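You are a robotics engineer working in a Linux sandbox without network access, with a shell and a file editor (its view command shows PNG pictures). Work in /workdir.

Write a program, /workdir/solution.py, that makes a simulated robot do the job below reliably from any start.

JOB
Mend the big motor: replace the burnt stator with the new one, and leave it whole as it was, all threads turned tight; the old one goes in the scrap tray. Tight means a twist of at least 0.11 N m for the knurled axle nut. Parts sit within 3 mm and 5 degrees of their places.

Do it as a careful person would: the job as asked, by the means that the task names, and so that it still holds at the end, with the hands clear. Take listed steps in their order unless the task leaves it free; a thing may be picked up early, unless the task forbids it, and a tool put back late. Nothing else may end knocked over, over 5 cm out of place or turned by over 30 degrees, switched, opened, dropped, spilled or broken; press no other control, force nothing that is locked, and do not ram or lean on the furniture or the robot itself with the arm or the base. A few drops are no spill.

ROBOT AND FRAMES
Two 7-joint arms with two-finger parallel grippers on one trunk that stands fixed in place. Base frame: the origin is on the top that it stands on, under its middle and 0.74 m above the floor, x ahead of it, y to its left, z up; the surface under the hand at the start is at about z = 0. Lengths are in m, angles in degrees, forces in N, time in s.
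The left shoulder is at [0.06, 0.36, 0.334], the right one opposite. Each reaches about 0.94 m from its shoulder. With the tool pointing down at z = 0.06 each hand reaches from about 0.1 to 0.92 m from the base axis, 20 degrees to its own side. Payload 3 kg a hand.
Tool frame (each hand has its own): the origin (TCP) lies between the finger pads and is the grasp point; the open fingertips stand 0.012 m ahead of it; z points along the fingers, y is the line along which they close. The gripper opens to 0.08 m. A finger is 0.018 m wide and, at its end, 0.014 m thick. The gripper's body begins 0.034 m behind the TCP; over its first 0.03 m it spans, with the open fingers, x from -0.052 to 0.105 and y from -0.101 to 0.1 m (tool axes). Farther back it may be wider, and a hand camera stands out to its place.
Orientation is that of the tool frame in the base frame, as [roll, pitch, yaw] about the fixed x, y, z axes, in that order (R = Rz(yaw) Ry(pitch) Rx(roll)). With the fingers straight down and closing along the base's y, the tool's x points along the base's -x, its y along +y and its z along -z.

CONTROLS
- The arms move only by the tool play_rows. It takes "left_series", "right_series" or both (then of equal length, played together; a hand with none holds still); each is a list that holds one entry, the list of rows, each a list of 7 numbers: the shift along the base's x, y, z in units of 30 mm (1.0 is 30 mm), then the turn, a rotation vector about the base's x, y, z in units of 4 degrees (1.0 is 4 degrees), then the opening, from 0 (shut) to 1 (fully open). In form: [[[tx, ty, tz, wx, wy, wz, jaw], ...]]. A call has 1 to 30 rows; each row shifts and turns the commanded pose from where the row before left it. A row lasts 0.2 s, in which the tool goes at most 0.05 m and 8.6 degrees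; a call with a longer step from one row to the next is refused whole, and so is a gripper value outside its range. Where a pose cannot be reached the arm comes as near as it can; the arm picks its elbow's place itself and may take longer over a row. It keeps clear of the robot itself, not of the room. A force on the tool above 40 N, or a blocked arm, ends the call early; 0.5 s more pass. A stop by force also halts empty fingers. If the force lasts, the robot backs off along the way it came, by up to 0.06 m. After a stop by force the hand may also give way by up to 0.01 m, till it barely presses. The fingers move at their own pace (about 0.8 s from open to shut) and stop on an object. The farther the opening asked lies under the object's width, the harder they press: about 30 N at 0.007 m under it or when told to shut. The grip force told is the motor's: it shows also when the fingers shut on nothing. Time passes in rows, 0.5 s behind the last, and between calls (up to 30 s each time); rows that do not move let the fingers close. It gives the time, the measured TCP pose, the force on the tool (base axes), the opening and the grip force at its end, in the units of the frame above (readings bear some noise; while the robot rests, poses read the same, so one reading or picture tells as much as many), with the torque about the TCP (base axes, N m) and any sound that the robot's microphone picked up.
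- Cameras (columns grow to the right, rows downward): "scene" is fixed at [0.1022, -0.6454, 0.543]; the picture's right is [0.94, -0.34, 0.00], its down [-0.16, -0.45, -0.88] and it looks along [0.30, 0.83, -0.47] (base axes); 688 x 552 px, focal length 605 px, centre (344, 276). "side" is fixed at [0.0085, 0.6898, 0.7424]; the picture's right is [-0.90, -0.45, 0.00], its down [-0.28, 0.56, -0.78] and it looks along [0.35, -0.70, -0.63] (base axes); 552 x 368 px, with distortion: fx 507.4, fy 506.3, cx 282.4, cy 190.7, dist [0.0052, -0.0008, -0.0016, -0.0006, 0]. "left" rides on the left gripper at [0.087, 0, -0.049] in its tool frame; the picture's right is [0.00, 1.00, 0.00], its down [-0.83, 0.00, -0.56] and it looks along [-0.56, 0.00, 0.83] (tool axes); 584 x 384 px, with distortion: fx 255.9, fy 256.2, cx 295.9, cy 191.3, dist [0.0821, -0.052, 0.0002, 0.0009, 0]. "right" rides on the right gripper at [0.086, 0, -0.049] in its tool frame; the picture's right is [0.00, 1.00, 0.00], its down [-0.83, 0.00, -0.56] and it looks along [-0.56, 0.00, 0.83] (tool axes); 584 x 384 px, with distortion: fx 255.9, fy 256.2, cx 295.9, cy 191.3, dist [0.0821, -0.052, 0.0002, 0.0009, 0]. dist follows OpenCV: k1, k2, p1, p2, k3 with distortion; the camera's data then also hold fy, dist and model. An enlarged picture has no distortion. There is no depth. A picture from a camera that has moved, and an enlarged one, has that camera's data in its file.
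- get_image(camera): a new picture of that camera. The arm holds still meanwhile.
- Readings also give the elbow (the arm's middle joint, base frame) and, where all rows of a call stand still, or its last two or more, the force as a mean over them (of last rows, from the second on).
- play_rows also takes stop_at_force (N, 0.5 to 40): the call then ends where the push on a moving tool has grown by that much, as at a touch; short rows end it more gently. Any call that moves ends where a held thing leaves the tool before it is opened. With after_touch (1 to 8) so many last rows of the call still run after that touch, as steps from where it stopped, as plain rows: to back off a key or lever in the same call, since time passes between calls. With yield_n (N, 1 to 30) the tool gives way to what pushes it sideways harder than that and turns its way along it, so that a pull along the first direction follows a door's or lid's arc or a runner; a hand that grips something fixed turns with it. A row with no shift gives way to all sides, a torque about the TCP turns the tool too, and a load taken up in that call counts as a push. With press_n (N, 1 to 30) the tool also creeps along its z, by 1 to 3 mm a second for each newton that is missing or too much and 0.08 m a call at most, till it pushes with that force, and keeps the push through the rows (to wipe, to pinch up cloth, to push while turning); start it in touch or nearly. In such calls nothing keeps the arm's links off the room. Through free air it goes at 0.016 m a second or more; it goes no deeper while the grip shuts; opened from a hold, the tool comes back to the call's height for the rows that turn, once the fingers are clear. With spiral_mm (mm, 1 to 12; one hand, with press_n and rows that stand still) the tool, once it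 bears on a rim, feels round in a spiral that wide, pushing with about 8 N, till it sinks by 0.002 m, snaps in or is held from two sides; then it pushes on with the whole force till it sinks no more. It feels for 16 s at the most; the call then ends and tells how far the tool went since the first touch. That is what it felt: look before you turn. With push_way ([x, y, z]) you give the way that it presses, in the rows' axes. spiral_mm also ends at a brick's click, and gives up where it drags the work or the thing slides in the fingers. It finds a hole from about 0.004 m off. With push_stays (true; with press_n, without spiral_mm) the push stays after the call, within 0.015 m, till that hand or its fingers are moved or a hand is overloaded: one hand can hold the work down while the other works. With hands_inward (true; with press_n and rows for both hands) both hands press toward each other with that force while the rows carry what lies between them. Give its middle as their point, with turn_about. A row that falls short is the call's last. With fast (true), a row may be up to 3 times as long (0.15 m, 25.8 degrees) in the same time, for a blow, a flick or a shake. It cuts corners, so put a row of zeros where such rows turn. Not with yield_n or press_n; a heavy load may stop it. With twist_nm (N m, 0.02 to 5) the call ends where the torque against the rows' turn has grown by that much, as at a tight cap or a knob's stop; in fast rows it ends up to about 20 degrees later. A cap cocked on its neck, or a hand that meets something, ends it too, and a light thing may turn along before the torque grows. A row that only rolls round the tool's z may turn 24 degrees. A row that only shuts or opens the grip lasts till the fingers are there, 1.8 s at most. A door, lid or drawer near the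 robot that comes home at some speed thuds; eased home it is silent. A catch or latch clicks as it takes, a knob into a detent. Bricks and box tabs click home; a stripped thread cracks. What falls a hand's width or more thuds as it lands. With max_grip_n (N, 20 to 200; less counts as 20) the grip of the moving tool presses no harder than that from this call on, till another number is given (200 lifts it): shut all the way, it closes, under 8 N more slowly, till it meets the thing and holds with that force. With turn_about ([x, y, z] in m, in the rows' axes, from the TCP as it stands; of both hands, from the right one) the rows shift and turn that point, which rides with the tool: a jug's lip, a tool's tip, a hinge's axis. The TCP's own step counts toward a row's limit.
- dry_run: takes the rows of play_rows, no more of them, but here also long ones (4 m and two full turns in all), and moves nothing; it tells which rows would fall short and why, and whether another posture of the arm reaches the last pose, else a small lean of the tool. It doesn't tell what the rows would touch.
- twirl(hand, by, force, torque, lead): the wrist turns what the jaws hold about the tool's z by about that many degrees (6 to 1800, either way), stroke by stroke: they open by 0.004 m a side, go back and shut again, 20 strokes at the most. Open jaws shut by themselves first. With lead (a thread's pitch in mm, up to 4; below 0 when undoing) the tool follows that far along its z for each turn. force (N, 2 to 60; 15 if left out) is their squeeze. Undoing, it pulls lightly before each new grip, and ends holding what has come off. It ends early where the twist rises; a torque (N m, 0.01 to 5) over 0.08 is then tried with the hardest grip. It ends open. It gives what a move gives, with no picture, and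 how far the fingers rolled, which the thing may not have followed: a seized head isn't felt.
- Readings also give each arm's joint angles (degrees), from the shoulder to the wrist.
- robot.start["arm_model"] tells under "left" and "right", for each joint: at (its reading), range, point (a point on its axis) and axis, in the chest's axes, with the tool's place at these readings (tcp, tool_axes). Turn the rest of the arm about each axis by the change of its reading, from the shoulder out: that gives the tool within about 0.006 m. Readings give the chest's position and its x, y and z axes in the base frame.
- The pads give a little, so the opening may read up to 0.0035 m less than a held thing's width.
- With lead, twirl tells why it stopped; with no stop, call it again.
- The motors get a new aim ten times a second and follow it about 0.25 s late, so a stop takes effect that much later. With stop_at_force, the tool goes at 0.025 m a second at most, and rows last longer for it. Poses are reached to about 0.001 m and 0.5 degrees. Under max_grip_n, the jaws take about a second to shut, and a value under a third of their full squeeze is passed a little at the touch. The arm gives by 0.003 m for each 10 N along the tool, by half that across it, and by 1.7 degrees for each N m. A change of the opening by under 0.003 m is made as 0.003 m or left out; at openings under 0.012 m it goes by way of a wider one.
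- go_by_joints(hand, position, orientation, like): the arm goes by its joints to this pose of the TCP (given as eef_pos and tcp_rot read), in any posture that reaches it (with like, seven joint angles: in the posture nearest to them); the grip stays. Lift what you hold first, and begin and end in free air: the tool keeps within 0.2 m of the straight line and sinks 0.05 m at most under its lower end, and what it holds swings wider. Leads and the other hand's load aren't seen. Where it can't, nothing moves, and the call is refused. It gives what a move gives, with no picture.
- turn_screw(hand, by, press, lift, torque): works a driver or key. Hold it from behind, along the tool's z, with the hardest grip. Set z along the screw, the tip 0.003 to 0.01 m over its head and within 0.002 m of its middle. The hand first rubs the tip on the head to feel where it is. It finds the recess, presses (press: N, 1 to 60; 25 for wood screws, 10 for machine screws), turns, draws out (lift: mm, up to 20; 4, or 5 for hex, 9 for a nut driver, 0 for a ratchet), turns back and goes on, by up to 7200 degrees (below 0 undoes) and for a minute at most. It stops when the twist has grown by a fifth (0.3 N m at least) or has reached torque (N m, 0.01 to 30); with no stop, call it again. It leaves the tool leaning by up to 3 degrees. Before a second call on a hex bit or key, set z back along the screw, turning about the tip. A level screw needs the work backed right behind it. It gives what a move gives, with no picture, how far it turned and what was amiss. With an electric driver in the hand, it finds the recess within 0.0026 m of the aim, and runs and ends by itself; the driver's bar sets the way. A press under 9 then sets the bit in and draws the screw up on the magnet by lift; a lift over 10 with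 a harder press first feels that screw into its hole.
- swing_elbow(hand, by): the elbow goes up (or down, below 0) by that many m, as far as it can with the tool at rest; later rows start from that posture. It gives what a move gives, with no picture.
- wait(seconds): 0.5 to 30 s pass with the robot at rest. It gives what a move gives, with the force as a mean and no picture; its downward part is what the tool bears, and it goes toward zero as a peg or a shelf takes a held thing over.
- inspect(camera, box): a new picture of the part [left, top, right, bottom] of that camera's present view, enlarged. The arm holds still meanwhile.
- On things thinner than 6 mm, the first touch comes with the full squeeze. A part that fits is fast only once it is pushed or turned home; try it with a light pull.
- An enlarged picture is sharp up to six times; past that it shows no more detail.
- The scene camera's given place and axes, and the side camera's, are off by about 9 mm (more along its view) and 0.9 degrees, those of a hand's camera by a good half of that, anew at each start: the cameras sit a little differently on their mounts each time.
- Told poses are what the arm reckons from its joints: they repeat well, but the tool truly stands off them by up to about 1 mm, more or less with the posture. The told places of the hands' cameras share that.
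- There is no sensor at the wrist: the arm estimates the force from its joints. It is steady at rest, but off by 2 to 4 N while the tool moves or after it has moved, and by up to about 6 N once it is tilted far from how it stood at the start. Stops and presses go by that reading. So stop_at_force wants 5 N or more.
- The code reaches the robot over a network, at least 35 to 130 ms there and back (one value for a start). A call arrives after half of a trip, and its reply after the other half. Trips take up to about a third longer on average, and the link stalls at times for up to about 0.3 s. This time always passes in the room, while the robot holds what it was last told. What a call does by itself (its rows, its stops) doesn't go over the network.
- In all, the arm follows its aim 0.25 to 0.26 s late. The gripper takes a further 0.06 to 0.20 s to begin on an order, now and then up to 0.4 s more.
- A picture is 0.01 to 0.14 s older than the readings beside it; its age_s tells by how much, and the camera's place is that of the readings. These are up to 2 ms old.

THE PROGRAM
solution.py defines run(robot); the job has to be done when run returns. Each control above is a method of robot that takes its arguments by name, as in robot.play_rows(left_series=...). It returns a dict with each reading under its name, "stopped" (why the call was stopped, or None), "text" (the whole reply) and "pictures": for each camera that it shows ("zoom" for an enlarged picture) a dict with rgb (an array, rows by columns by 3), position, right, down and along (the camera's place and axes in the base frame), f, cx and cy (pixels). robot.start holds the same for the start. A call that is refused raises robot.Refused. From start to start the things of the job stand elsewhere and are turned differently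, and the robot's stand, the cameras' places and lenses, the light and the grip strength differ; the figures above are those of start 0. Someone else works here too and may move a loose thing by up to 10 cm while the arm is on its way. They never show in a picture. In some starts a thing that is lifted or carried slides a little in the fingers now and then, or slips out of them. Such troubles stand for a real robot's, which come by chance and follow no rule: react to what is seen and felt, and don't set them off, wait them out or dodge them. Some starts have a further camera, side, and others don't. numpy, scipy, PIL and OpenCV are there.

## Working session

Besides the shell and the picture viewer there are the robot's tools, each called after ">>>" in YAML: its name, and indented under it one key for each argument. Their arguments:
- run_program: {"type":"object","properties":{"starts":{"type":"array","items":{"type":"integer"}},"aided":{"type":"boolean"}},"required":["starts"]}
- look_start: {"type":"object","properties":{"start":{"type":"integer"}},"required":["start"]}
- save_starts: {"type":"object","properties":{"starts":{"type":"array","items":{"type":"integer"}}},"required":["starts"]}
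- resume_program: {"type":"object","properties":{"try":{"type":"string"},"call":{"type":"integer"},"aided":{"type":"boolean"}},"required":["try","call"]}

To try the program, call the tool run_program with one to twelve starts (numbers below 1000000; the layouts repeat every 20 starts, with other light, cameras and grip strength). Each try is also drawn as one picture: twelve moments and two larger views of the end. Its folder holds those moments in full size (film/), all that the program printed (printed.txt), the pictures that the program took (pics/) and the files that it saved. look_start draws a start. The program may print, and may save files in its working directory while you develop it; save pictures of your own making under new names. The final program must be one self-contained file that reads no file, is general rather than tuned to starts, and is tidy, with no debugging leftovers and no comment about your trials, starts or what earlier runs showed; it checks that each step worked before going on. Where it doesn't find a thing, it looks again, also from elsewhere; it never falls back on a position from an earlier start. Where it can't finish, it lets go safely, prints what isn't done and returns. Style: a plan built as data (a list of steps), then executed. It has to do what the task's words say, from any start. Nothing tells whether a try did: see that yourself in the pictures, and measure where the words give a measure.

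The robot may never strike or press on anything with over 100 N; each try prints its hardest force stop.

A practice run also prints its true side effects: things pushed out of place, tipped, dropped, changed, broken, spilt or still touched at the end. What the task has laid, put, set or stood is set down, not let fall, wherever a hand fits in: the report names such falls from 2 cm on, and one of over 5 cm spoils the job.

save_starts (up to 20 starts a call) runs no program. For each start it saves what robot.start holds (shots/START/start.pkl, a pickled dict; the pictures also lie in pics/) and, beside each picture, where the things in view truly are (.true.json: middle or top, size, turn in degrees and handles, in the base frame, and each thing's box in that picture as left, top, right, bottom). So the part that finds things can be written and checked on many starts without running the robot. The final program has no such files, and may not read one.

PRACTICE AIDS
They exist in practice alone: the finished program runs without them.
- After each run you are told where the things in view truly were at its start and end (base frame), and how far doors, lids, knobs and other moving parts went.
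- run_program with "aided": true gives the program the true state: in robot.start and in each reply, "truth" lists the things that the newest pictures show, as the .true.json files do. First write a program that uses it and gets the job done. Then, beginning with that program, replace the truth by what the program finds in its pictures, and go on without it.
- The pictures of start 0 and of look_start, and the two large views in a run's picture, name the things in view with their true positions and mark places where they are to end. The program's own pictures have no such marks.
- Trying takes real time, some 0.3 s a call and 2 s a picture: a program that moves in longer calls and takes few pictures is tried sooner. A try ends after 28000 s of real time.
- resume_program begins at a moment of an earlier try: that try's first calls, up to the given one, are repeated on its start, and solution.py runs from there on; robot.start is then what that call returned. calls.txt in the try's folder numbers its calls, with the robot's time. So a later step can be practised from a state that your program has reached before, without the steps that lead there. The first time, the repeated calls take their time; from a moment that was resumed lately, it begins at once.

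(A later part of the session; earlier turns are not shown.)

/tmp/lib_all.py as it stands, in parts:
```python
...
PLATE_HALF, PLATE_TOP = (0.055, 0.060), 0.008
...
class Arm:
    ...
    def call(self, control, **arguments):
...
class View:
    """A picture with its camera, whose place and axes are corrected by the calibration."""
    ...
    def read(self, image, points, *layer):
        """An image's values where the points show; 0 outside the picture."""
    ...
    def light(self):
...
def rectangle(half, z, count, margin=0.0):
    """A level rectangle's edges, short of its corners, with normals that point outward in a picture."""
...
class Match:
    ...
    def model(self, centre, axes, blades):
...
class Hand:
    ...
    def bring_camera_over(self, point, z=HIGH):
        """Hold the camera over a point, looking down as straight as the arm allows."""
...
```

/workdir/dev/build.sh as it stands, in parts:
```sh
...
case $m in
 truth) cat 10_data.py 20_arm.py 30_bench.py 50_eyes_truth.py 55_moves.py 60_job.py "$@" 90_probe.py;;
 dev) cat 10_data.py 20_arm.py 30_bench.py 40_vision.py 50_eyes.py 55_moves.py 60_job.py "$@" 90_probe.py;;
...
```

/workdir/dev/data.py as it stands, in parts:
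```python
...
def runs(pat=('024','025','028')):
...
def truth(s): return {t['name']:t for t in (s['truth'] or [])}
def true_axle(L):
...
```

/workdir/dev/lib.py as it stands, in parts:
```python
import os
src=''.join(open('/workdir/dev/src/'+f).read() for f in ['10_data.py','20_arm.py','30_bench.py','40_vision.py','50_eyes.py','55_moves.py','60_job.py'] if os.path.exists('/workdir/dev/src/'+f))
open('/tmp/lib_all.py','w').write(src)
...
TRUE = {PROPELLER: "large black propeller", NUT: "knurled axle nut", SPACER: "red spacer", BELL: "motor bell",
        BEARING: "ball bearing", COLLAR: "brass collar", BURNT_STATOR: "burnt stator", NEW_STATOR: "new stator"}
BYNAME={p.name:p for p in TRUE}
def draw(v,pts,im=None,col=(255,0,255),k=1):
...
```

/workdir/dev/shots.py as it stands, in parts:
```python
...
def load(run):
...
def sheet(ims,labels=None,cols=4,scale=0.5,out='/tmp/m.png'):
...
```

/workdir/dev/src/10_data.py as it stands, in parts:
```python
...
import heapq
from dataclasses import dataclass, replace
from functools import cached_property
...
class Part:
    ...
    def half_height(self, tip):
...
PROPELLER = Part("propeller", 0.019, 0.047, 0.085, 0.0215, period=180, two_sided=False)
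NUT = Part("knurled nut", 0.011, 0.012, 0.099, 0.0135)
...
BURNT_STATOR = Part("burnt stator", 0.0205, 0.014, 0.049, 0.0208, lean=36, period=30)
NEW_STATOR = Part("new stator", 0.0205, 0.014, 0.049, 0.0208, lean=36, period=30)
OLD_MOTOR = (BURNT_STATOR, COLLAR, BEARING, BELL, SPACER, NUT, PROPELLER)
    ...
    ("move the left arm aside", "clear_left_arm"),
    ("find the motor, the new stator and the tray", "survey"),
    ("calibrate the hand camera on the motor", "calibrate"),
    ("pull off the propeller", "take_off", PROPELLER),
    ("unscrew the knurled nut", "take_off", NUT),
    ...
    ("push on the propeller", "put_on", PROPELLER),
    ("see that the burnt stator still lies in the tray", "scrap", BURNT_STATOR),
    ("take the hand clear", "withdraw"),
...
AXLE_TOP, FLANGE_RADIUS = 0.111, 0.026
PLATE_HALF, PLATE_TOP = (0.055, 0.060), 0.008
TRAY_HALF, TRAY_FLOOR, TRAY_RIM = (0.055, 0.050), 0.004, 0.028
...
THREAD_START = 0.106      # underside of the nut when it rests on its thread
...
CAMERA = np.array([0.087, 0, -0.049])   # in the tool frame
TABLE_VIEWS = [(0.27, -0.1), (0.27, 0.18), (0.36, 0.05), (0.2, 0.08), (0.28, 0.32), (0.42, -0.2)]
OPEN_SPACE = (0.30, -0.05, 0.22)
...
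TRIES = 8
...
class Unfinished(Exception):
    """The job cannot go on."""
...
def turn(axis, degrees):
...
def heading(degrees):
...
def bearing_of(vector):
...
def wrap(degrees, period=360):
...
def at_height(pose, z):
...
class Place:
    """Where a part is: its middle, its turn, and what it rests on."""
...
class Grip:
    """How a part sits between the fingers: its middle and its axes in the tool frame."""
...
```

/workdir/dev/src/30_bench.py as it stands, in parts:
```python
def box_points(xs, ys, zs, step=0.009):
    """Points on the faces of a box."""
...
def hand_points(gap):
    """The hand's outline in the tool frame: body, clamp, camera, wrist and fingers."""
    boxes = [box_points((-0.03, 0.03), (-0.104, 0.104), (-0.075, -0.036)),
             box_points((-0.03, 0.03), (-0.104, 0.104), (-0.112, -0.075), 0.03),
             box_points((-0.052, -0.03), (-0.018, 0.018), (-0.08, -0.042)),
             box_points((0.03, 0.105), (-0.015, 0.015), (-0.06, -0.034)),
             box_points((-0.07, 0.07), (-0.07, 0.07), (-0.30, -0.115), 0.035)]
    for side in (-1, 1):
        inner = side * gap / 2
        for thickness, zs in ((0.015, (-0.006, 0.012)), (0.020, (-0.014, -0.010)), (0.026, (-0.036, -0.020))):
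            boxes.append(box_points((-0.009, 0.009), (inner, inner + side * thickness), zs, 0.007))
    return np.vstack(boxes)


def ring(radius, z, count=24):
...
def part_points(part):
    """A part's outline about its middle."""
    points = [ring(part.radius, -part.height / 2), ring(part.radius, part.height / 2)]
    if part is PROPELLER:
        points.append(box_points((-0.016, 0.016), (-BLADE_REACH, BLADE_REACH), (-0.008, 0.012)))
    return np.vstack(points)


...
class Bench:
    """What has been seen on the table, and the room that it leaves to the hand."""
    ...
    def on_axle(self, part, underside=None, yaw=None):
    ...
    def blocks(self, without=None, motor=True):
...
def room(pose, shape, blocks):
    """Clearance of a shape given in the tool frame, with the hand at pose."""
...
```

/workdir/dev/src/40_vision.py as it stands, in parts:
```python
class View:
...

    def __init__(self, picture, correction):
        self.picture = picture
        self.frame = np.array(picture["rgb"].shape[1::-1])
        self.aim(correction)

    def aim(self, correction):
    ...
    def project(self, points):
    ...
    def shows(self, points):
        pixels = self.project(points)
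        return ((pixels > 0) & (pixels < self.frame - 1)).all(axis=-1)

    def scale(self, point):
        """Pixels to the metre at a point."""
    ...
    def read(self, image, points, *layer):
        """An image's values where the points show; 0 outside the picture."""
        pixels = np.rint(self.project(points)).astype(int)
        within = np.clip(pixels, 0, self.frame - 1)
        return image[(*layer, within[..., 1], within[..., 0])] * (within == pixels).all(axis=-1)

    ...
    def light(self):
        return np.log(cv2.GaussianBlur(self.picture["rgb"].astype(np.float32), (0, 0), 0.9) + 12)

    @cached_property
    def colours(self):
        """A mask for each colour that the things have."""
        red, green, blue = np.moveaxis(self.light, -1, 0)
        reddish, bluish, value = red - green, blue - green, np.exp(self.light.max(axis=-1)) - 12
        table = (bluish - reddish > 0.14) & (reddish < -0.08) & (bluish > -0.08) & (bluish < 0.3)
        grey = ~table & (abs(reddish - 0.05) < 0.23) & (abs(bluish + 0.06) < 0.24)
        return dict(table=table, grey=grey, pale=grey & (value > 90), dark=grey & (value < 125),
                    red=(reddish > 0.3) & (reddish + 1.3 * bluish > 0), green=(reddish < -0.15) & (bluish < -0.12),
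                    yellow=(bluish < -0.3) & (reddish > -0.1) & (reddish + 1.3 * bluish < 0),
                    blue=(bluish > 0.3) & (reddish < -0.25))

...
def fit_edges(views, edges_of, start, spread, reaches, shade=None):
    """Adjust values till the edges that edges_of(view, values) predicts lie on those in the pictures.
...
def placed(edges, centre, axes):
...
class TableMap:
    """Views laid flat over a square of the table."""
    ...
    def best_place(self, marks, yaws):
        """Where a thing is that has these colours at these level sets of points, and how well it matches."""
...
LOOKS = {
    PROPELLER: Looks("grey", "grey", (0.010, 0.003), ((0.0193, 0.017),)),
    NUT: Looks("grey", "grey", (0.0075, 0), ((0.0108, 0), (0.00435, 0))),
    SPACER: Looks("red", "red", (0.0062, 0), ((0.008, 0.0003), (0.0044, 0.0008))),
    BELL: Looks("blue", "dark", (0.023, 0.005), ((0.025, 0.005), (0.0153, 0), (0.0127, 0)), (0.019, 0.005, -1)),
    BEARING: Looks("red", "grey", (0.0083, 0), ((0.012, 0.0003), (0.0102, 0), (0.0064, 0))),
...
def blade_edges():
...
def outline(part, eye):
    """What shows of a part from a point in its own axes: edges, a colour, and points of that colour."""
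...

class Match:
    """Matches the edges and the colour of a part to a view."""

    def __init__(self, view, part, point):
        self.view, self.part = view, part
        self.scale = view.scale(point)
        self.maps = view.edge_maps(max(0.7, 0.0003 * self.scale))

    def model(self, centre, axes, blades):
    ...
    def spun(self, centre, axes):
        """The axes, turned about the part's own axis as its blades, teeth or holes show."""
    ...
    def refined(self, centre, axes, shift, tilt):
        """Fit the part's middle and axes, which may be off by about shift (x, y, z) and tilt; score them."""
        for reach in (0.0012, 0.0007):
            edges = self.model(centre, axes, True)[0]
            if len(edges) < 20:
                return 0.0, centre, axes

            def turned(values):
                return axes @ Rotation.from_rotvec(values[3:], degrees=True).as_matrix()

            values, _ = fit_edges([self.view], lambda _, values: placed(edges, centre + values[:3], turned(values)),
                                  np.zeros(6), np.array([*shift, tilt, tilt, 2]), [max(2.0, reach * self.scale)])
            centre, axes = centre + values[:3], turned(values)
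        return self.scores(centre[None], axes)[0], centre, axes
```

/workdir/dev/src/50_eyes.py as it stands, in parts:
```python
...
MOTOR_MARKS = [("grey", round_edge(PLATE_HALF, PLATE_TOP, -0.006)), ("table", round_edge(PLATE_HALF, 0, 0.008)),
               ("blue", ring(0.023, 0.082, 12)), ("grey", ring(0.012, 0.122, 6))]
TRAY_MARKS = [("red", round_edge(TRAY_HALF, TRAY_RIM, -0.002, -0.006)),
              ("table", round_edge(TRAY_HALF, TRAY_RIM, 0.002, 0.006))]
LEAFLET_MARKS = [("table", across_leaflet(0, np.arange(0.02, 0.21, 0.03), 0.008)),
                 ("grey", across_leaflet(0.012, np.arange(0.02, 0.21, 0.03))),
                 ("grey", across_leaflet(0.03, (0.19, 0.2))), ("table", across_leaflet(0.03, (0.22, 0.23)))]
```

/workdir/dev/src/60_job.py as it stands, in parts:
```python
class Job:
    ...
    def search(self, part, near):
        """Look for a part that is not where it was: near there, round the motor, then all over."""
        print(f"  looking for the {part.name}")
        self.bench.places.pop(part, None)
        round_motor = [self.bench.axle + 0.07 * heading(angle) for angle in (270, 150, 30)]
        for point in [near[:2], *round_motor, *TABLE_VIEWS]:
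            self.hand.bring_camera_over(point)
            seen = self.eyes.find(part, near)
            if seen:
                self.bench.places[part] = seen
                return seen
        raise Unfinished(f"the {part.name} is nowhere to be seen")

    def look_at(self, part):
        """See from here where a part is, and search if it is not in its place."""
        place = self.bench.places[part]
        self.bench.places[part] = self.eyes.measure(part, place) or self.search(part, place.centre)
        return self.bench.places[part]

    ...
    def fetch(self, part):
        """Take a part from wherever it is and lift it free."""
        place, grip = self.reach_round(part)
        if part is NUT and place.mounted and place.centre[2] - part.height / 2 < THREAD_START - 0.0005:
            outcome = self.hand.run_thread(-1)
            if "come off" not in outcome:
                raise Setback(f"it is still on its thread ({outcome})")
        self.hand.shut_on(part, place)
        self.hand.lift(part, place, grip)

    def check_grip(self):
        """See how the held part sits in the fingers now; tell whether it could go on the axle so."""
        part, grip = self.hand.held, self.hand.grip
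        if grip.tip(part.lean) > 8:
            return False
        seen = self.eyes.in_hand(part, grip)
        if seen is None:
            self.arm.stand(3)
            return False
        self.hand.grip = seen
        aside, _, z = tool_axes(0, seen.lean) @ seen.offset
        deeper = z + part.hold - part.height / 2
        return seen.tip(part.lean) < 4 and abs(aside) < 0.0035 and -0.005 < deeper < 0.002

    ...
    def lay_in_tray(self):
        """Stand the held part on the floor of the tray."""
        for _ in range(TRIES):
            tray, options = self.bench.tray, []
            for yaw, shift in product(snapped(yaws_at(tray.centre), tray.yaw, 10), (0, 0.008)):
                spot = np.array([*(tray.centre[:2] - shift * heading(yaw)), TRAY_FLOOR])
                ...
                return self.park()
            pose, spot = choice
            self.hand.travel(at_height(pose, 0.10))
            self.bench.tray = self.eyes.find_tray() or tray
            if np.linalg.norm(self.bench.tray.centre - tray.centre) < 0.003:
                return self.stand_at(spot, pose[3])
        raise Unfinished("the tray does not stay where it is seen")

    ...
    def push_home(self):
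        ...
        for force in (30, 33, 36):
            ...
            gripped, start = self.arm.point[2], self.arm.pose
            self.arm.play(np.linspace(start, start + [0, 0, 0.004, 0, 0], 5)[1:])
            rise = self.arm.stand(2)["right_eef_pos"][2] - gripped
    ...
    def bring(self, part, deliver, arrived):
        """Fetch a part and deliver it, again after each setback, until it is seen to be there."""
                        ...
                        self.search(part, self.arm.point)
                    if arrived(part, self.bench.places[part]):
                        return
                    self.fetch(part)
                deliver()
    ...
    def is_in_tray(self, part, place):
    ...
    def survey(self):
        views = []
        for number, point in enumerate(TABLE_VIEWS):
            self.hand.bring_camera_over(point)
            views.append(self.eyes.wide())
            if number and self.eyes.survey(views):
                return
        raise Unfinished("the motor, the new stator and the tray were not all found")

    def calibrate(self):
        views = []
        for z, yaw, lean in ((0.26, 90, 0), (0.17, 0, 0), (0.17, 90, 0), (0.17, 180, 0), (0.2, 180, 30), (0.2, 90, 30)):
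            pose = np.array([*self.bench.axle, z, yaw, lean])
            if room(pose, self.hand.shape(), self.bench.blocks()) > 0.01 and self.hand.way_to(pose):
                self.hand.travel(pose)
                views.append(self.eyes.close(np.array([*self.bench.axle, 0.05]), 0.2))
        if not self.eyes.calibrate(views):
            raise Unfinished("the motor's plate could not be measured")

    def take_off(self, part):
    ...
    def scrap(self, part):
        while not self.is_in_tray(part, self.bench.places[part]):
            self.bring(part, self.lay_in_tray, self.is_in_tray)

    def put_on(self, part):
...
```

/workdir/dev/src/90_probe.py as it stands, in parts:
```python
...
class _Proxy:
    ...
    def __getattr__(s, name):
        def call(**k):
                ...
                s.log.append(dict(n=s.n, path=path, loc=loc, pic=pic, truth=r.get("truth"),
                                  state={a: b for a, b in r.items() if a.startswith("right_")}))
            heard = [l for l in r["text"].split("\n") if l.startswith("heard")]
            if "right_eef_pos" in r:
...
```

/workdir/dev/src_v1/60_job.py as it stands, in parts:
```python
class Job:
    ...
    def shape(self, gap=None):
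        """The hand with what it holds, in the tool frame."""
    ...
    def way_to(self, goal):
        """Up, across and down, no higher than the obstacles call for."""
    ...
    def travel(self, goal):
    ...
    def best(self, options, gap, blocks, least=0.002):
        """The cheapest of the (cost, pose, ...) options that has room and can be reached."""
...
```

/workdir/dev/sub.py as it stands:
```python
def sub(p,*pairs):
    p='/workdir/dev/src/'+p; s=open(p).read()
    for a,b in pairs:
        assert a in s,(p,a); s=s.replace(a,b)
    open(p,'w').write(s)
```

View /tmp/m.png

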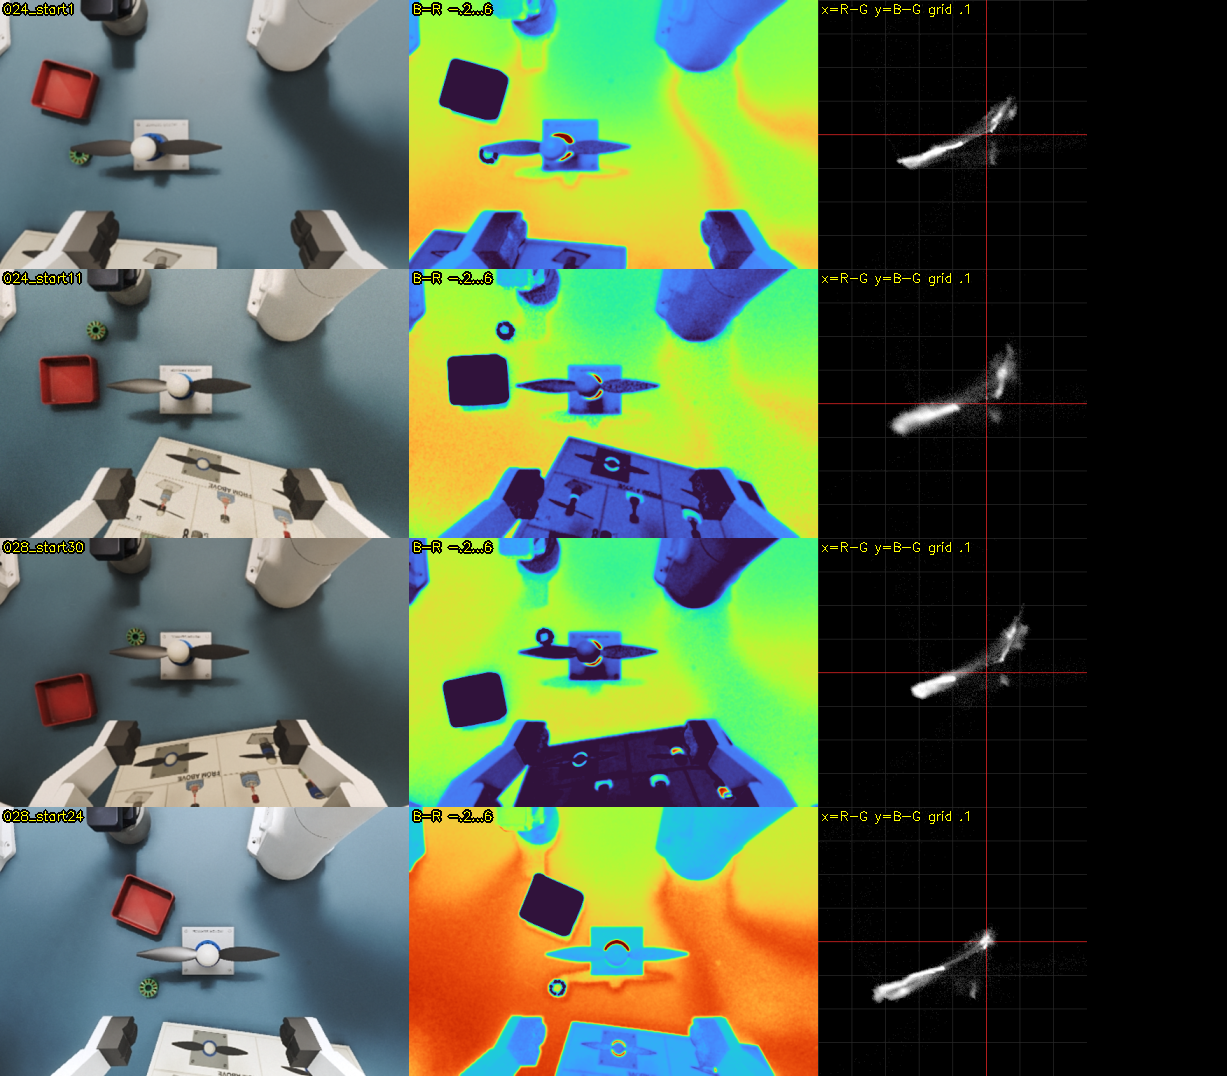

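```bash
cd /workdir/dev; cat > t_white.py <<'E'
from lib import *
import pickle
seen=set()
for r in runs(('024','028')):
    L=load(r); o=f"{r[4:]:8s}"; ax=true_axle(L)
    for s in L[:2]:
        w=View(s['pic'],np.zeros(6)); l=w.light.reshape(-1,3); mn=l.min(1); ok=l.max(1)<np.log(252)
        b=l[ok&(mn>=np.percentile(mn[ok],97))]; wh=np.median(b-b[:,1:2],0)
        o+=f" white {wh[[0,2]].round(2)}"
    a=(w.light[...,0]-w.light[...,1]-wh[0]); b=w.light[...,2]-w.light[...,1]-wh[2]
    t=ndimage.binary_erosion((a<-.04)&(b>-.08)&(b<.3),iterations=4); g=ndimage.binary_erosion((a>=-.04)&(a<.2),iterations=3)
    pl=w.read(a,rectangle(PLATE_HALF,.008,8,-.008)[:,0]+[*ax,0])
    print(o,'table a',np.percentile(a[t],[1,50,99.5]).round(2),'b',np.percentile(b[t],[.5,50,99.5]).round(2),'grey a',np.percentile(a[g],[1,99]).round(2),'b',np.percentile(b[g],[1,99]).round(2),'plate',np.percentile(pl,20).round(2))
E
python3 t_white.py | tr -s ' '
```

```text
start0 white [ 0.02 -0.05] white [ 0.02 -0.03] table a [-0.32 -0.25 -0.14] b [0.05 0.09 0.13] grey a [-0.03 0.03] b [-0.16 0.08] plate -0.0
start1 white [ 0.02 -0.02] white [ 0.02 -0.01] table a [-0.28 -0.18 -0.09] b [0.03 0.07 0.11] grey a [-0. 0.08] b [-0.11 0.08] plate 0.0
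start11 white [ 0.04 -0.03] white [ 0.04 -0.03] table a [-0.31 -0.22 -0.12] b [0.03 0.07 0.12] grey a [-0.01 0.07] b [-0.14 0.06] plate -0.0
start14 white [-0.01 0. ] white [-0. -0.04] table a [-0.37 -0.29 -0.06] b [0.04 0.17 0.23] grey a [-0.03 0.02] b [-0.08 0.05] plate -0.02
start17 white [-0. -0.03] white [-0.01 -0.01] table a [-0.33 -0.25 -0.12] b [0.08 0.14 0.19] grey a [-0.02 0.03] b [-0.07 0.02] plate -0.07
start2 white [-0.01 0.01] white [ 0. -0.02] table a [-0.35 -0.26 -0.06] b [0.1 0.18 0.25] grey a [-0.03 0.02] b [-0.05 0.05] plate -0.01
start3 white [ 0. -0.04] white [ 0. -0.03] table a [-0.32 -0.24 -0.13] b [0.05 0.1 0.14] grey a [-0.02 0.05] b [-0.12 0.01] plate -0.0
start4 white [0. 0.] white [ 0.01 -0.02] table a [-0.28 -0.2 -0.1 ] b [0.07 0.11 0.16] grey a [-0.02 0.09] b [-0.09 0.08] plate -0.0
start5 white [ 0. -0.01] white [ 0.01 -0.05] table a [-0.35 -0.28 -0.05] b [0.02 0.17 0.22] grey a [-0.03 0.01] b [-0.05 0.04] plate -0.03
start6 white [-0.01 -0.01] white [ 0. -0.05] table a [-0.33 -0.27 -0.09] b [0.11 0.19 0.25] grey a [-0.03 0.02] b [-0.04 0.05] plate -0.15
start8 white [-0.04 -0.03] white [-0.03 -0.05] table a [-0.32 -0.26 -0.12] b [0.1 0.15 0.18] grey a [-0.02 0.04] b [-0.07 0.05] plate -0.01
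start9 white [ 0.01 -0.01] white [ 0.01 -0.01] table a [-0.3 -0.24 -0.14] b [0.07 0.13 0.17] grey a [-0.02 0.04] b [-0.12 0. ] plate -0.01
start21 white [ 0. -0.08] white [ 0. -0.07] table a [-0.3 -0.23 -0.13] b [0.08 0.11 0.14] grey a [-0.03 0.07] b [-0.13 0.11] plate -0.05
start22 white [ 0.02 -0.02] white [ 0.02 -0.04] table a [-0.33 -0.26 -0.12] b [0.07 0.14 0.17] grey a [-0.03 0.03] b [-0.13 0.02] plate -0.01
start24 white [-0. 0.01] white [ 0. -0.01] table a [-0.34 -0.26 -0.13] b [0.09 0.15 0.2 ] grey a [-0.02 0.03] b [-0.06 0.03] plate -0.03
start27 white [-0. -0.] white [-0.01 -0.01] table a [-0.34 -0.25 -0.13] b [0.08 0.14 0.21] grey a [-0.03 0.03] b [-0.06 0.02] plate -0.0
start28 white [-0. 0.02] white [-0.01 0.03] table a [-0.34 -0.27 -0.06] b [0. 0.16 0.21] grey a [-0.03 0.03] b [-0.09 0.02] plate -0.03
start29 white [-0. -0.] white [-0.01 -0. ] table a [-0.33 -0.26 -0.05] b [0.05 0.15 0.2 ] grey a [-0.03 0.02] b [-0.09 0.01] plate -0.04
start30 white [ 0.05 -0.04] white [ 0.04 -0.04] table a [-0.26 -0.2 -0.12] b [0.04 0.07 0.11] grey a [-0. 0.08] b [-0.18 0.06] plate 0.01
start34 white [-0.03 -0.01] white [-0.04 0.01] table a [-0.34 -0.28 -0.09] b [0.04 0.18 0.22] grey a [-0.03 0.04] b [-0.12 0.02] plate -0.03
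start35 white [ 0.01 -0. ] white [ 0.01 -0. ] table a [-0.34 -0.25 -0.13] b [0.08 0.15 0.22] grey a [-0.03 0.03] b [-0.05 0.03] plate -0.0
start37 white [ 0.03 -0.04] white [ 0.04 -0.06] table a [-0.33 -0.26 -0.14] b [0.1 0.16 0.21] grey a [-0.02 0.02] b [-0.05 0.04] plate -0.01
```

```bash
cd /workdir/dev; python3 - <<'E'
from sub import sub
sub('40_vision.py',
('''    def __init__(self, picture, correction):
        self.picture = picture
''','''    def __init__(self, picture, correction, white=0.0):
        self.picture, self.white = picture, white
'''),
("(0, 0), 0.9) + 12)\n","(0, 0), 0.9) + 12) - self.white\n"),
("table = (bluish - reddish > 0.14) & (reddish < -0.08) & (bluish > -0.08) & (bluish < 0.3)","table = (reddish < -0.06) & (bluish > -0.04) & (bluish < 0.32)"),
("grey = ~table & (abs(reddish - 0.05) < 0.23) & (abs(bluish + 0.06) < 0.24)","grey = ~table & (abs(reddish - 0.05) < 0.2) & (abs(bluish + 0.06) < 0.22)"),
("table=table, grey=grey, pale=grey & (value > 90), dark","table=table, grey=grey, dark"),
("blue=(bluish > 0.3) & (reddish < -0.25)","blue=(bluish > 0.32) & (reddish < -0.25)"),
('''        pixels = self.project(points)
        return ((pixels > 0) & (pixels < self.frame - 1)).all(axis=-1)''','''        pixels = np.rint(self.project(points))
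        return ((pixels >= 0) & (pixels < self.frame)).all(axis=-1)'''),
('''        return self.scores(centre[None], axes)[0], centre, axes
''','''        return Sighting(self.scores(centre[None], axes)[0], centre, axes)

    def peaks(self, guesses, shifts, count):
        """The best few matches among the guessed places, each with all the shifts."""
        scores = np.array([self.scores(guess.centre + shifts, guess.axes, guess.tip == 90) for guess in guesses])
        for _ in range(count):
            row, column = np.unravel_index(scores.argmax(), scores.shape)
            if scores[row, column] > 0.15:
                yield replace(guesses[row], centre=guesses[row].centre + shifts[column])
            near = np.linalg.norm(shifts - shifts[column], axis=1) < self.part.radius
            scores[:, near] *= near.mean() > 0.1
            scores[row, near] = 0

    def fitted(self, centre, axes):
        """The sighting that a rough match leads to."""
        upright = axes[2, 2] > 0.8
        return self.refined(centre, self.spun(centre, axes) if upright else axes, (0.003, 0.003, 0.003), 4)
'''),
("                return 0.0, centre, axes","                return Sighting(0.0, centre, axes)"),
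('''class Match:''','''@dataclass(frozen=True, order=True)
class Sighting:
    score: float
    centre: np.ndarray = field(compare=False)
    axes: np.ndarray = field(compare=False)


class Match:'''))
sub('10_data.py',("import dataclass, replace","import dataclass, field, replace"),
("TABLE_VIEWS = [(0.27, -0.1), (0.27, 0.18), (0.36, 0.05), (0.2, 0.08), (0.28, 0.32), (0.42, -0.2)]",
 "TABLE_VIEWS = [(0.27, -0.1), (0.42, 0.02), (0.42, 0.2), (0.27, 0.18), (0.28, 0.34), (0.18, 0.05), (0.45, -0.2)]\n"
 "MOTOR_VIEWS = [(0.26, 90, 0), (0.15, 0, 0), (0.15, 90, 0), (0.15, 180, 0), (0.19, 180, 30), (0.19, 90, 30)]  # z, yaw, lean"),
('''("see that the burnt stator still lies in the tray", "scrap", BURNT_STATOR)''','''("see that the burnt stator lies in the tray", "check_scrap", BURNT_STATOR)'''),
('''    ("find the motor, the new stator and the tray", "survey"),
    ("calibrate the hand camera on the motor", "calibrate"),
''','''    ("find the motor and the tray", "survey"),
    ("calibrate the hand camera on the motor", "calibrate"),
    ("find the new stator", "find_spare", NEW_STATOR),
'''))
sub('30_bench.py',("""             box_points((0.03, 0.105), (-0.015, 0.015), (-0.06, -0.034)),
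             box_points((-0.07, 0.07), (-0.07, 0.07), (-0.30, -0.115), 0.035)]""","""             box_points((0.03, 0.105), (-0.015, 0.015), (-0.06, -0.034)),
             *(ring(0.07, z, 16) for z in np.linspace(-0.30, -0.115, 7))]"""),
("(-0.008, 0.012)))","(-0.018, 0)))"))
sub('60_job.py',
('''        round_motor = [self.bench.axle + 0.07 * heading(angle) for angle in (270, 150, 30)]
        for point in [near[:2], *round_motor, *TABLE_VIEWS]:
            self.hand.bring_camera_over(point)
            seen = self.eyes.find(part, near)
''','''        round_motor = [self.bench.axle + 0.07 * heading(angle) for angle in (270, 150, 30)]
        all_over = sorted(np.array([*product((0.1, 0.28, 0.46), (-0.35, -0.15, 0.05, 0.25, 0.45))]),
                          key=lambda point: np.linalg.norm(point - near[:2]))
        for point in [near[:2], *round_motor, *all_over]:
            self.hand.bring_camera_over(point)
            seen = self.eyes.find(part, point)
'''),
('''            self.hand.travel(at_height(pose, 0.10))
            self.bench.tray = self.eyes.find_tray() or tray
            if np.linalg.norm(self.bench.tray.centre - tray.centre) < 0.003:
''','''            self.hand.travel(at_height(pose, 0.13))
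            self.bench.tray = self.eyes.find_tray() or self.search_tray()
            if np.linalg.norm(self.bench.tray.centre - tray.centre) < 0.002 and abs(wrap(self.bench.tray.yaw - tray.yaw, 180)) < 5:
'''),
('''    def look_at(self, part):''','''    def search_tray(self):
        for point in [self.bench.tray.centre[:2], *TABLE_VIEWS]:
            self.hand.bring_camera_over(point)
            tray = self.eyes.find_tray()
            if tray:
                return tray
        raise Unfinished("the tray is nowhere to be seen")

    def look_at(self, part):'''),
("if part is NUT and place.mounted and place.centre[2] - part.height / 2 < THREAD_START - 0.0005:","if part is NUT and place.mounted:"),
('''        views = []
        for number, point in enumerate(TABLE_VIEWS):
            self.hand.bring_camera_over(point)
            views.append(self.eyes.wide())
            if number and self.eyes.survey(views):
                return
        raise Unfinished("the motor, the new stator and the tray were not all found")
''','''        for count, point in enumerate(TABLE_VIEWS, 1):
            self.hand.bring_camera_over(point)
            self.eyes.overviews.append(self.eyes.wide())
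            if count >= 4 and self.eyes.survey():
                return
        raise Unfinished("the motor and the tray were not both found")
'''),
('''        for z, yaw, lean in ((0.26, 90, 0), (0.17, 0, 0), (0.17, 90, 0), (0.17, 180, 0), (0.2, 180, 30), (0.2, 90, 30)):
            pose = np.array([*self.bench.axle, z, yaw, lean])
            if room(pose, self.hand.shape(), self.bench.blocks()) > 0.01 and self.hand.way_to(pose):
                self.hand.travel(pose)
                views.append(self.eyes.close(np.array([*self.bench.axle, 0.05]), 0.2))
        if not self.eyes.calibrate(views):
            raise Unfinished("the motor's plate could not be measured")
''','''        for z, yaw, lean in MOTOR_VIEWS:
            options = [(abs(swing) / 100 + 5 * rise, np.array([*self.bench.axle, z + rise, yaw + swing, lean]))
                       for swing in range(-45, 46, 15) for rise in (0, 0.02, 0.05)]
            choice = self.hand.best(options, None, self.bench.blocks(), 0.008)
            if choice:
                self.hand.travel(choice[0])
                views.append(self.eyes.close(np.array([*self.bench.axle, 0.06]), 0.19))
        if len(views) < 3 or not self.eyes.calibrate(views):
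            raise Unfinished("the motor could not be measured")

    def find_spare(self, part):
        self.search(part, self.bench.table.best_place([(LOOKS[part].top, ring(0.018, part.height, 12))], [0])[1].centre)
'''),
('''        while not self.is_in_tray(part, self.bench.places[part]):
            self.bring(part, self.lay_in_tray, self.is_in_tray)
''','''        while not self.bring(part, self.lay_in_tray, self.is_in_tray):
            pass

    def check_scrap(self, part):
        for _ in range(TRIES):
            self.bench.tray = self.search_tray()
            if self.is_in_tray(part, self.look_at(part)):
                return
            self.scrap(part)
        raise Unfinished(f"the {part.name} does not stay in the tray")
'''),
('''                    if arrived(part, self.bench.places[part]):
                        return
''','''                    if arrived(part, self.bench.places[part]):
                        return True
'''),
('''                    raise
                return
''','''                    raise
                return False
'''),
("0.004, 0, 0], 5)","0.003, 0, 0], 5)"))
E
cat >> src/50_eyes.py <<'E'
SURE, FAINT = 0.45, 0.3     # scores of a match that needs no second thought, and of the poorest that counts


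def shifts_within(reach, step):
    steps = np.arange(-reach, reach, step)
    return np.stack(np.meshgrid(steps, steps, [0]), axis=-1).reshape(-1, 3)


def on_sight_line(view, point, z):
    return point + (point - view.position) * (z - point[2]) / (point[2] - view.position[2])


class Eyes:
    """Finds and measures things with the hand camera."""

    def __init__(self, arm, bench):
        self.arm, self.bench = arm, bench
        self.correction = np.zeros(6)   # of the camera's place and axes
        self.white = None               # the camera's colour cast
        self.lens = None                # the camera's data, in the tool frame
        self.overviews = []

    def wide(self):
        """The camera's whole view down to the fingertips."""
        picture = self.arm.call("get_image", camera="right")["pictures"]["right"]
        point, axes = self.arm.point, self.arm.axes
        if self.lens is None:
            self.lens = {**picture, **{name: picture[name] @ axes for name in ("right", "down", "along")},
                         "position": (picture["position"] - point) @ axes}
            light = View(picture, self.correction).light[picture["rgb"].max(axis=-1) < 240]
            brightest = light[light.min(axis=1) >= np.percentile(light.min(axis=1), 97)]
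            self.white = np.median(brightest - brightest[:, 1:2], axis=0)
        view = View(picture, self.correction, self.white)
        view.frame[1] = view.project(point + axes @ [0.012, 0, 0.016])[1]
        return view

    def close(self, point, size):
        """An enlarged view that spans size at a point."""
        whole, point = View(self.lens, self.correction), (point - self.arm.point) @ self.arm.axes
        extent = whole.frame * np.clip(size * whole.scale(point) / whole.frame[1], 1 / 6, 1)
        corner = np.clip(whole.project(point) - extent / 2, 0, whole.frame - extent)
        reply = self.arm.call("inspect", camera="right", box=[int(v) for v in (*corner, *(corner + extent))])
        return View(reply["pictures"]["zoom"], self.correction, self.white)

    # ---- the table

    def survey(self):
        """Find the bare table, the leaflet, the tray and the motor in the overviews."""
        bench = self.bench
        for view in self.overviews:
            view.aim(self.correction)
        bench.table = TableMap(self.overviews, (0.35, 0.05), 0.6, 0.004)
        leaflet_score, leaflet = bench.table.best_place(LEAFLET_MARKS, range(-60, 61, 2))
        tray_score, bench.tray = bench.table.best_place(TRAY_MARKS, range(-90, 90, 5))
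        motor_score, motor = bench.table.best_place(MOTOR_MARKS, range(-90, 90, 10))
        print("  .survey", leaflet_score, tray_score, motor_score)
        bench.leaflet = leaflet if leaflet_score > 0.5 else None
        if min(tray_score, motor_score) < 0.55:
            return False
        if bench.axle is None:
            self.set_motor(motor.centre[:2], motor.yaw, motor.yaw)
        return True

    def set_motor(self, axle, plate_yaw, propeller_yaw):
        bench = self.bench
        bench.axle, bench.plate_yaw = axle, plate_yaw
        bench.home_yaw = {part: plate_yaw for part in LOOKS} | {PROPELLER: propeller_yaw}
        bench.places = {part: bench.on_axle(part) for part in OLD_MOTOR}

    def calibrate(self, views):
        """Find the axle and the camera's errors together: from the plate, then from the propeller as well."""
        plate, propeller = rectangle(PLATE_HALF, PLATE_TOP, 24), {view: np.zeros((0, 2, 3)) for view in views}
        z = self.bench.on_axle(PROPELLER).centre[2]

        def edges_of(view, values):
            x, y, plate_yaw, propeller_yaw, *correction = values
            view.aim(np.array(correction))
            return np.vstack([placed(plate, [x, y, 0], turn("z", plate_yaw)),
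                              placed(propeller[view], [x, y, z], turn("z", propeller_yaw))])

        spread = np.array([0.01, 0.01, 3, 3, 0.006, 0.006, 0.01, 0.01, 0.01, 0.01])
        values = [*self.bench.axle, self.bench.plate_yaw, 0, *self.correction]
        values, _ = fit_edges(views, edges_of, values, spread, (36, 20, 10, 5), shade=np.array([1.0, 0, -1]))
        centre = np.array([*values[:2], z])
        axes = Match(views[0], PROPELLER, centre).spun(centre, np.eye(3))
        values[3] = bearing_of(axes[:, 0])
        for view in views:
            propeller[view] = np.vstack([outline(PROPELLER, (view.position - centre) @ axes)[0], blade_edges()])
        values, share = fit_edges(views, edges_of, values, spread, (8, 5, 3, 2))
        print("  .calibrate", len(views), share, values)
        self.correction = values[4:]
        self.set_motor(values[:2], *values[2:4])
        return share > 0.3 and self.survey()

    def find_tray(self):
        table = TableMap([self.wide()], self.arm.point, 0.2, 0.0015)
        score, tray = table.best_place(TRAY_MARKS, range(-90, 90, 3))
        print("  .tray", score, tray)
        return tray if score > 0.55 else None

    # ---- the parts

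    def guesses(self, part, view, point, reach, tips):
        """The ways in which a part may rest where a point shows: low down at these tips, or on the motor."""
        def at(underside, tip, yaw=0.0):
            return Place(on_sight_line(view, point, underside + part.half_height(tip)), yaw, tip)

        ends = (0,) if part.two_sided else (0, 180)
        low = [at(TRAY_FLOOR, tip, yaw) for tip in tips for yaw in range(0, 180 if tip == 90 and part.two_sided else 360, 15)]
        high = [at(z, tip) for z in np.arange(0.049, AXLE_TOP + 0.005, 0.008) for tip in ends]
        return [at(TRAY_FLOOR, tip) for tip in ends] + low + [
            guess for guess in high if np.linalg.norm(guess.centre[:2] - self.bench.axle) < reach + FLANGE_RADIUS]

    def place_of(self, part, view, sighting):
        """The place of a sighted part, put right to what it rests on; none if no part can be there."""
        bench, axes = self.bench, sighting.axes
        tip = np.degrees(np.arccos(np.clip(axes[2, 2], -1, 1)))
        if abs(wrap(tip, 90)) < 7:
            tip = 90 * round(tip / 90)
        yaw = bearing_of(axes[:, 1]) - 90 if tip in (0, 180) or part is PROPELLER else bearing_of(axes[:, 2])
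        place = Place(sighting.centre, yaw, tip)
        place = place.flipped if part.two_sided and tip > 90 else place
        underside = place.centre[2] - part.half_height(tip)
        from_axle = np.linalg.norm(place.centre[:2] - bench.axle)
        if from_axle < 0.005 and underside > 0.04:
            seated = abs(underside - part.seat) < 0.0025
            return replace(bench.on_axle(part, None if seated else underside, place.yaw), tip=place.tip)
        if not -0.012 < underside < (AXLE_TOP + 0.01 if from_axle < 0.06 else 0.04):
            return None
        support = min((0, TRAY_FLOOR, PLATE_TOP), key=lambda level: abs(underside - level))
        if underside < support + 0.002:
            return replace(place, centre=on_sight_line(view, place.centre, support + part.half_height(tip)))
        return place

    def measure(self, part, place):
        """Where exactly a part is, if it is about at a place."""
        view = self.close(place.centre, 0.15 if part is PROPELLER else max(0.06, 4 * part.radius))
        match, shifts = Match(view, part, place.centre), shifts_within(0.012, 0.0007)
        sightings = [match.fitted(peak.centre, peak.axes) for peak in match.peaks([place], shifts, 1)]
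        if not sightings or sightings[0].score < SURE:
            guesses = self.guesses(part, view, place.centre, 0.012, (25, 90))
            sightings += [match.fitted(peak.centre, peak.axes) for peak in match.peaks(guesses, shifts, 4)]
        print("  .measure", part.name, [round(s.score, 2) for s in sightings])
        if sightings and max(sightings).score > FAINT:
            return self.place_of(part, view, max(sightings))
        return None

    def find(self, part, point):
        """Where a part is, if it is in the stretch of table round a point."""
        point = np.array([*point, 0])
        view = self.close(point, 0.24)
        peaks = Match(view, part, point).peaks(self.guesses(part, view, point, 0.13, (90,)), shifts_within(0.13, 0.001), 3)
        return next(filter(None, (self.measure(part, peak) for peak in peaks)), None)

    def in_hand(self, part, grip):
        """How a held part sits in the fingers now; none if it is not seen there."""
        point, hand = self.arm.point, self.arm.axes
        centre, axes = point + hand @ grip.offset, hand @ grip.axes
        match = Match(self.close(centre, 0.1 if part is PROPELLER else max(0.05, 3.6 * part.radius)), part, centre)
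        slides = centre + shifts_within(0.009, 0.0005)[:, [0, 2, 1]] @ hand.T
        sighting = match.fitted(slides[match.scores(slides, axes, False).argmax()], axes)
        offset = (sighting.centre - point) @ hand * [1, 0, 1]
        swing = Rotation.from_matrix(axes.T @ sighting.axes).as_rotvec(degrees=True)
        print("  .in_hand", part.name, round(sighting.score, 2), 1000 * ((sighting.centre - point) @ hand - grip.offset), swing.round(1))
        if sighting.score < FAINT:
            return None
        if np.hypot(*swing[:2]) < 3:
            swing[:2] = 0
        slid = np.linalg.norm(offset - grip.offset) > 0.0015
        return Grip(offset if slid else grip.offset, grip.axes @ Rotation.from_rotvec(swing, degrees=True).as_matrix())
E
cat > t_meas.py <<'E'
from lib import *
import pickle,sys,time,io,contextlib
TC=pickle.load(open('truecal.pkl','rb'))
class A: pass
def eyes_for(s,r,L):
    arm=A(); arm.point=np.array(s['state']['right_eef_pos']); arm.axes=Rotation.from_euler('xyz',s['state']['right_tcp_rot'],degrees=True).as_matrix()
    b=Bench(); b.axle=true_axle(L); e=Eyes(arm,b); e.close=lambda *a: View(s['pic'],TC[r]); return e
R={}
for r in list(TC)[int(sys.argv[1])::int(sys.argv[2])]:
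    L=load(r);n={}
    for i,s in enumerate(L):
        hand='in_hand' in s['path']
        if 'measure' not in s['path'] and not hand: continue
        p=BYNAME[s['loc']['part']]; t=truth(s).get(TRUE[p]); n[p]=n.get(p,0)+1
        if not t or n[p]>12: continue
        e=eyes_for(s,r,L); c=np.array([*t['centre'][:2],np.mean(t['foot_top_z'])]); w=e.close()
        if hand: g=Grip(**s['loc']['grip']); c0=e.arm.point+e.arm.axes@g.offset; ax=e.arm.axes@g.axes
        else: pl=Place(**s['loc']['place']); c0=pl.centre; ax=pl.axes
        if np.linalg.norm(c0-c)>.008 or t['tilt']>2: continue
        m=Match(w,p,c0); sh=shifts_within(0.009, 0.0005)[:, [0, 2, 1]] @ e.arm.axes.T if hand else shifts_within(.012,.0007)
        S=m.fitted(c0+sh[m.scores(c0+sh,ax,False).argmax()],ax)
        ray=(c-w.position)/np.linalg.norm(c-w.position); d=S.centre-c; dn=np.cross(ray,w.axes[:,0])
        away=ray*[1,1,0]/np.hypot(*ray[:2])
        R.setdefault((p.name,'hand' if hand else 'mount' if c[2]>.04 else 'table'),[]).append([S.score,1000*d@ray,1000*d@dn,1000*d@w.axes[:,0],np.degrees(S.axes[:,2]@away),np.degrees(S.axes[:,2]@w.axes[:,0]),wrap(bearing_of(S.axes[:,0])-t['yaw']-90,p.period or 1e-3)])
print('depth, down, right, tilt away, tilt right, yaw')
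for k in sorted(R):
    b=np.array(R[k]); print(f"{k[0]:13s}{k[1]:5s} n{len(b):3d} q",np.percentile(b[:,0],[0,10,50]).round(2),'mean',b[:,1:].mean(0).round(1),'sd',b[:,1:].std(0).round(1),'max',abs(b[:,1:]).max(0).round(1))
E
time python3 t_meas.py 0 2 | tr -s ' '
```

```text
Traceback (most recent call last):
  File "/workdir/dev/t_meas.py", line 16, in <module>
    e=eyes_for(s,r,L); c=np.array([*t['centre'][:2],np.mean(t['foot_top_z'])]); w=e.close()
  File "/workdir/dev/t_meas.py", line 6, in eyes_for
    arm=A(); arm.point=np.array(s['state']['right_eef_pos']); arm.axes=Rotation.from_euler('xyz',s['state']['right_tcp_rot'],degrees=True).as_matrix()
                                ~~~~~~~~~~^^^^^^^^^^^^^^^^^
KeyError: 'right_eef_pos'

real	0m1.001s
user	0m0.808s
sys	0m0.197s
```

```bash
cd /workdir/dev; python3 - <<'E'
from sub import sub
sub('90_probe.py',("""state={a: b for a, b in r.items() if a.startswith("right_")}))""","state=s.last))"),
("""            heard = [l for""","""            if "right_eef_pos" in r: s.last = {a: b for a, b in r.items() if a.startswith("right_")}
            heard = [l for"""),("s.n = 0","s.n = 0; s.last = {}"))
s=open('t_meas.py').read()
s=s.replace("arm.point=np.array(s['state']['right_eef_pos']); arm.axes=Rotation.from_euler('xyz',s['state']['right_tcp_rot'],degrees=True).as_matrix()",
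"P=s['pic']; arm.axes=np.array([P[k] for k in('right','down','along')]).T@np.array([[0,1,0],[-.8271,0,-.562],[-.562,0,.8271]]); arm.point=P['position']-arm.axes@[.0863,0,-.049]")
open('t_meas.py','w').write(s)
E
time python3 t_meas.py 0 2 | tr -s ' '
```

```text
depth, down, right, tilt away, tilt right, yaw
bearing hand n 21 q [0.55 0.61 0.75] mean [ 0.2 0.2 0. -0.7 0.1 0. ] sd [3.1 0.3 0.5 0.7 0.7 0. ] max [7.9 0.7 1.1 3.1 1.7 0. ]
bearing mount n 14 q [0.68 0.69 0.71] mean [-1.4 -0.5 -0.1 0.3 -0.2 -0. ] sd [0.3 0.4 0.3 0.2 0.3 0. ] max [1.8 1.1 0.6 0.8 0.9 0. ]
bearing table n 14 q [0.75 0.75 0.79] mean [-1.2 -0.2 -0.1 -0.3 -0.2 0. ] sd [0.4 0.4 0.4 0.3 0.4 0. ] max [2.1 0.8 0.7 0.9 0.8 0. ]
bell hand n 22 q [0.55 0.61 0.79] mean [-0.8 0.1 -0.1 -0.2 -0.1 0.1] sd [0.9 0.3 0.4 0.3 0.3 1.2] max [3.7 0.7 0.6 0.7 0.6 2.2]
bell mount n 14 q [0.73 0.74 0.76] mean [ 0.2 -0.4 -0.1 -0. -0.2 0.2] sd [0.3 0.3 0.3 0.2 0.4 0.6] max [0.6 1.1 0.4 0.4 0.8 1.5]
bell table n 15 q [0.71 0.79 0.81] mean [-0.3 -0. 0. -0.3 -0.1 -0. ] sd [0.3 0.3 0.4 0.3 0.3 0.7] max [0.8 0.6 0.6 0.6 0.6 1.7]
brass collar hand n 21 q [0.43 0.56 0.68] mean [ 1. 0.3 0. -0.6 -0. 0. ] sd [3.5 0.5 0.6 1. 1.1 0. ] max [14.1 1.5 1.3 4.6 4. 0. ]
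brass collar mount n 14 q [0.59 0.59 0.65] mean [ 0.4 -0.1 -0. -1.3 -0.1 0. ] sd [0.4 0.4 0.3 0.4 0.5 0. ] max [1.3 0.9 0.5 2. 0.9 0. ]
brass collar table n 14 q [0.48 0.8 0.83] mean [ 0.6 -0.5 -0.1 -0.5 -0.2 -0. ] sd [1.1 0.8 0.4 0.8 0.6 0. ] max [3. 2.8 0.8 2.2 1.8 0. ]
burnt stator hand n 7 q [0.45 0.53 0.65] mean [-0.9 -0.1 0.1 -0. 0.1 0.6] sd [1.4 0.6 0.9 1. 0.4 0.6] max [2.5 1.4 1.4 2.2 0.8 1.7]
burnt stator mount n 7 q [0.44 0.47 0.49] mean [-0.9 0.1 0.3 -0.4 -0.2 -0.4] sd [0.2 0.4 0.4 0.3 0.6 0.7] max [1.1 1. 0.9 0.7 1.3 1.7]
burnt stator table n 7 q [0.64 0.68 0.71] mean [-1.1 0.1 0.2 -0.4 -0. -0.3] sd [0.2 0.3 0.9 0.2 0.3 0.6] max [1.5 0.7 1.6 0.8 0.6 1.4]
knurled nut hand n 21 q [0.5 0.57 0.66] mean [ 0.1 0.3 -0.1 0.1 -0. -0. ] sd [0.7 0.4 0.7 0.4 0.3 0. ] max [1.6 1.3 1.8 0.7 0.7 0. ]
knurled nut mount n 22 q [0.52 0.55 0.58] mean [-0.4 -0.2 0.1 0.4 -0.2 -0. ] sd [0.7 0.4 0.3 0.7 0.6 0. ] max [1.6 0.9 0.9 1.7 1.4 0. ]
knurled nut table n 14 q [0.49 0.59 0.64] mean [ 0.5 -0. -0.2 0.8 -0. -0. ] sd [1. 0.7 0.9 0.7 0.8 0. ] max [2.2 1.4 2.1 2. 2. 0. ]
new stator hand n 14 q [0.44 0.55 0.63] mean [-1.1 -0.2 0.3 -0.1 0. 0.2] sd [1.2 0.6 0.5 0.8 0.7 0.7] max [3.2 1.6 1.1 2.4 1.8 1.3]
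new stator mount n 7 q [0.55 0.56 0.61] mean [-1.4 0.3 0.2 -0.1 -0.2 -0.4] sd [0.2 0.2 0.5 0.2 0.5 0.8] max [1.6 0.7 1.1 0.4 0.8 2. ]
new stator table n 7 q [0.65 0.66 0.68] mean [-1.4 -0.1 0.3 -0.5 -0.1 -0.1] sd [0.3 0.5 0.4 0.5 0.2 0.5] max [1.9 0.7 0.7 1.6 0.5 0.6]
propeller hand n 21 q [0. 0. 0.34] mean [ 1. -1.2 0.2 0.4 -0. 11.3] sd [ 3. 2.7 0.7 0.7 0.6 68.2] max [ 7.9 7.8 1.8 1.6 1.3 89.6]
propeller mount n 15 q [0.57 0.58 0.6 ] mean [-1.2 -0.1 -0.1 -0.2 -0.1 0.1] sd [0.4 0.4 0.3 0.2 0.4 0.3] max [1.8 0.7 0.7 0.5 0.6 0.6]
propeller table n 14 q [0.53 0.54 0.58] mean [-1.8 0.1 -0.1 -0.4 0.3 0.1] sd [0.4 0.6 0.4 0.4 0.5 0.2] max [2.5 1.3 0.9 1. 1.4 0.4]
red spacer hand n 23 q [0.73 0.75 0.77] mean [-0.9 0.1 -0. 1.4 -0.1 -0. ] sd [0.4 0.3 0.2 0.6 0.4 0. ] max [1.5 0.7 0.5 2. 0.8 0. ]
red spacer mount n 14 q [0.6 0.61 0.62] mean [-0.3 -0.3 0.2 1.2 -0.8 -0. ] sd [0.9 0.3 0.3 1.5 0.9 0. ] max [1.9 1. 0.7 3.4 2.2 0. ]
red spacer table n 16 q [0.84 0.84 0.86] mean [-0.2 -0.2 -0. -0.4 -0.3 0. ] sd [0.6 0.3 0.4 0.4 0.4 0. ] max [1.7 1.1 0.8 0.9 0.9 0. ]
real	0m33.348s
user	0m32.407s
sys	0m0.857s
```

```bash
cd /workdir/dev; python3 - <<'E'
s=open('t_meas.py').read()
s=s.replace("        R.setdefault(","        if S.score<.45 or np.linalg.norm(d)>.004: BAD.append((draw(w,placed(m.model(S.centre,S.axes,True)[0],S.centre,S.axes)[:,0]),f'{r} {S.score:.2f} {(1000*d).round(1)}'))\n        R.setdefault(").replace("R={}\n","R={};BAD=[]\n")
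s+="if BAD: print(len(BAD)); BAD=BAD[::len(BAD)//16+1]; sheet(*zip(*BAD),4,.7)\n"
open('t_meas.py','w').write(s)
E
python3 t_meas.py 0 2 | tail -1
```

```text
26
```

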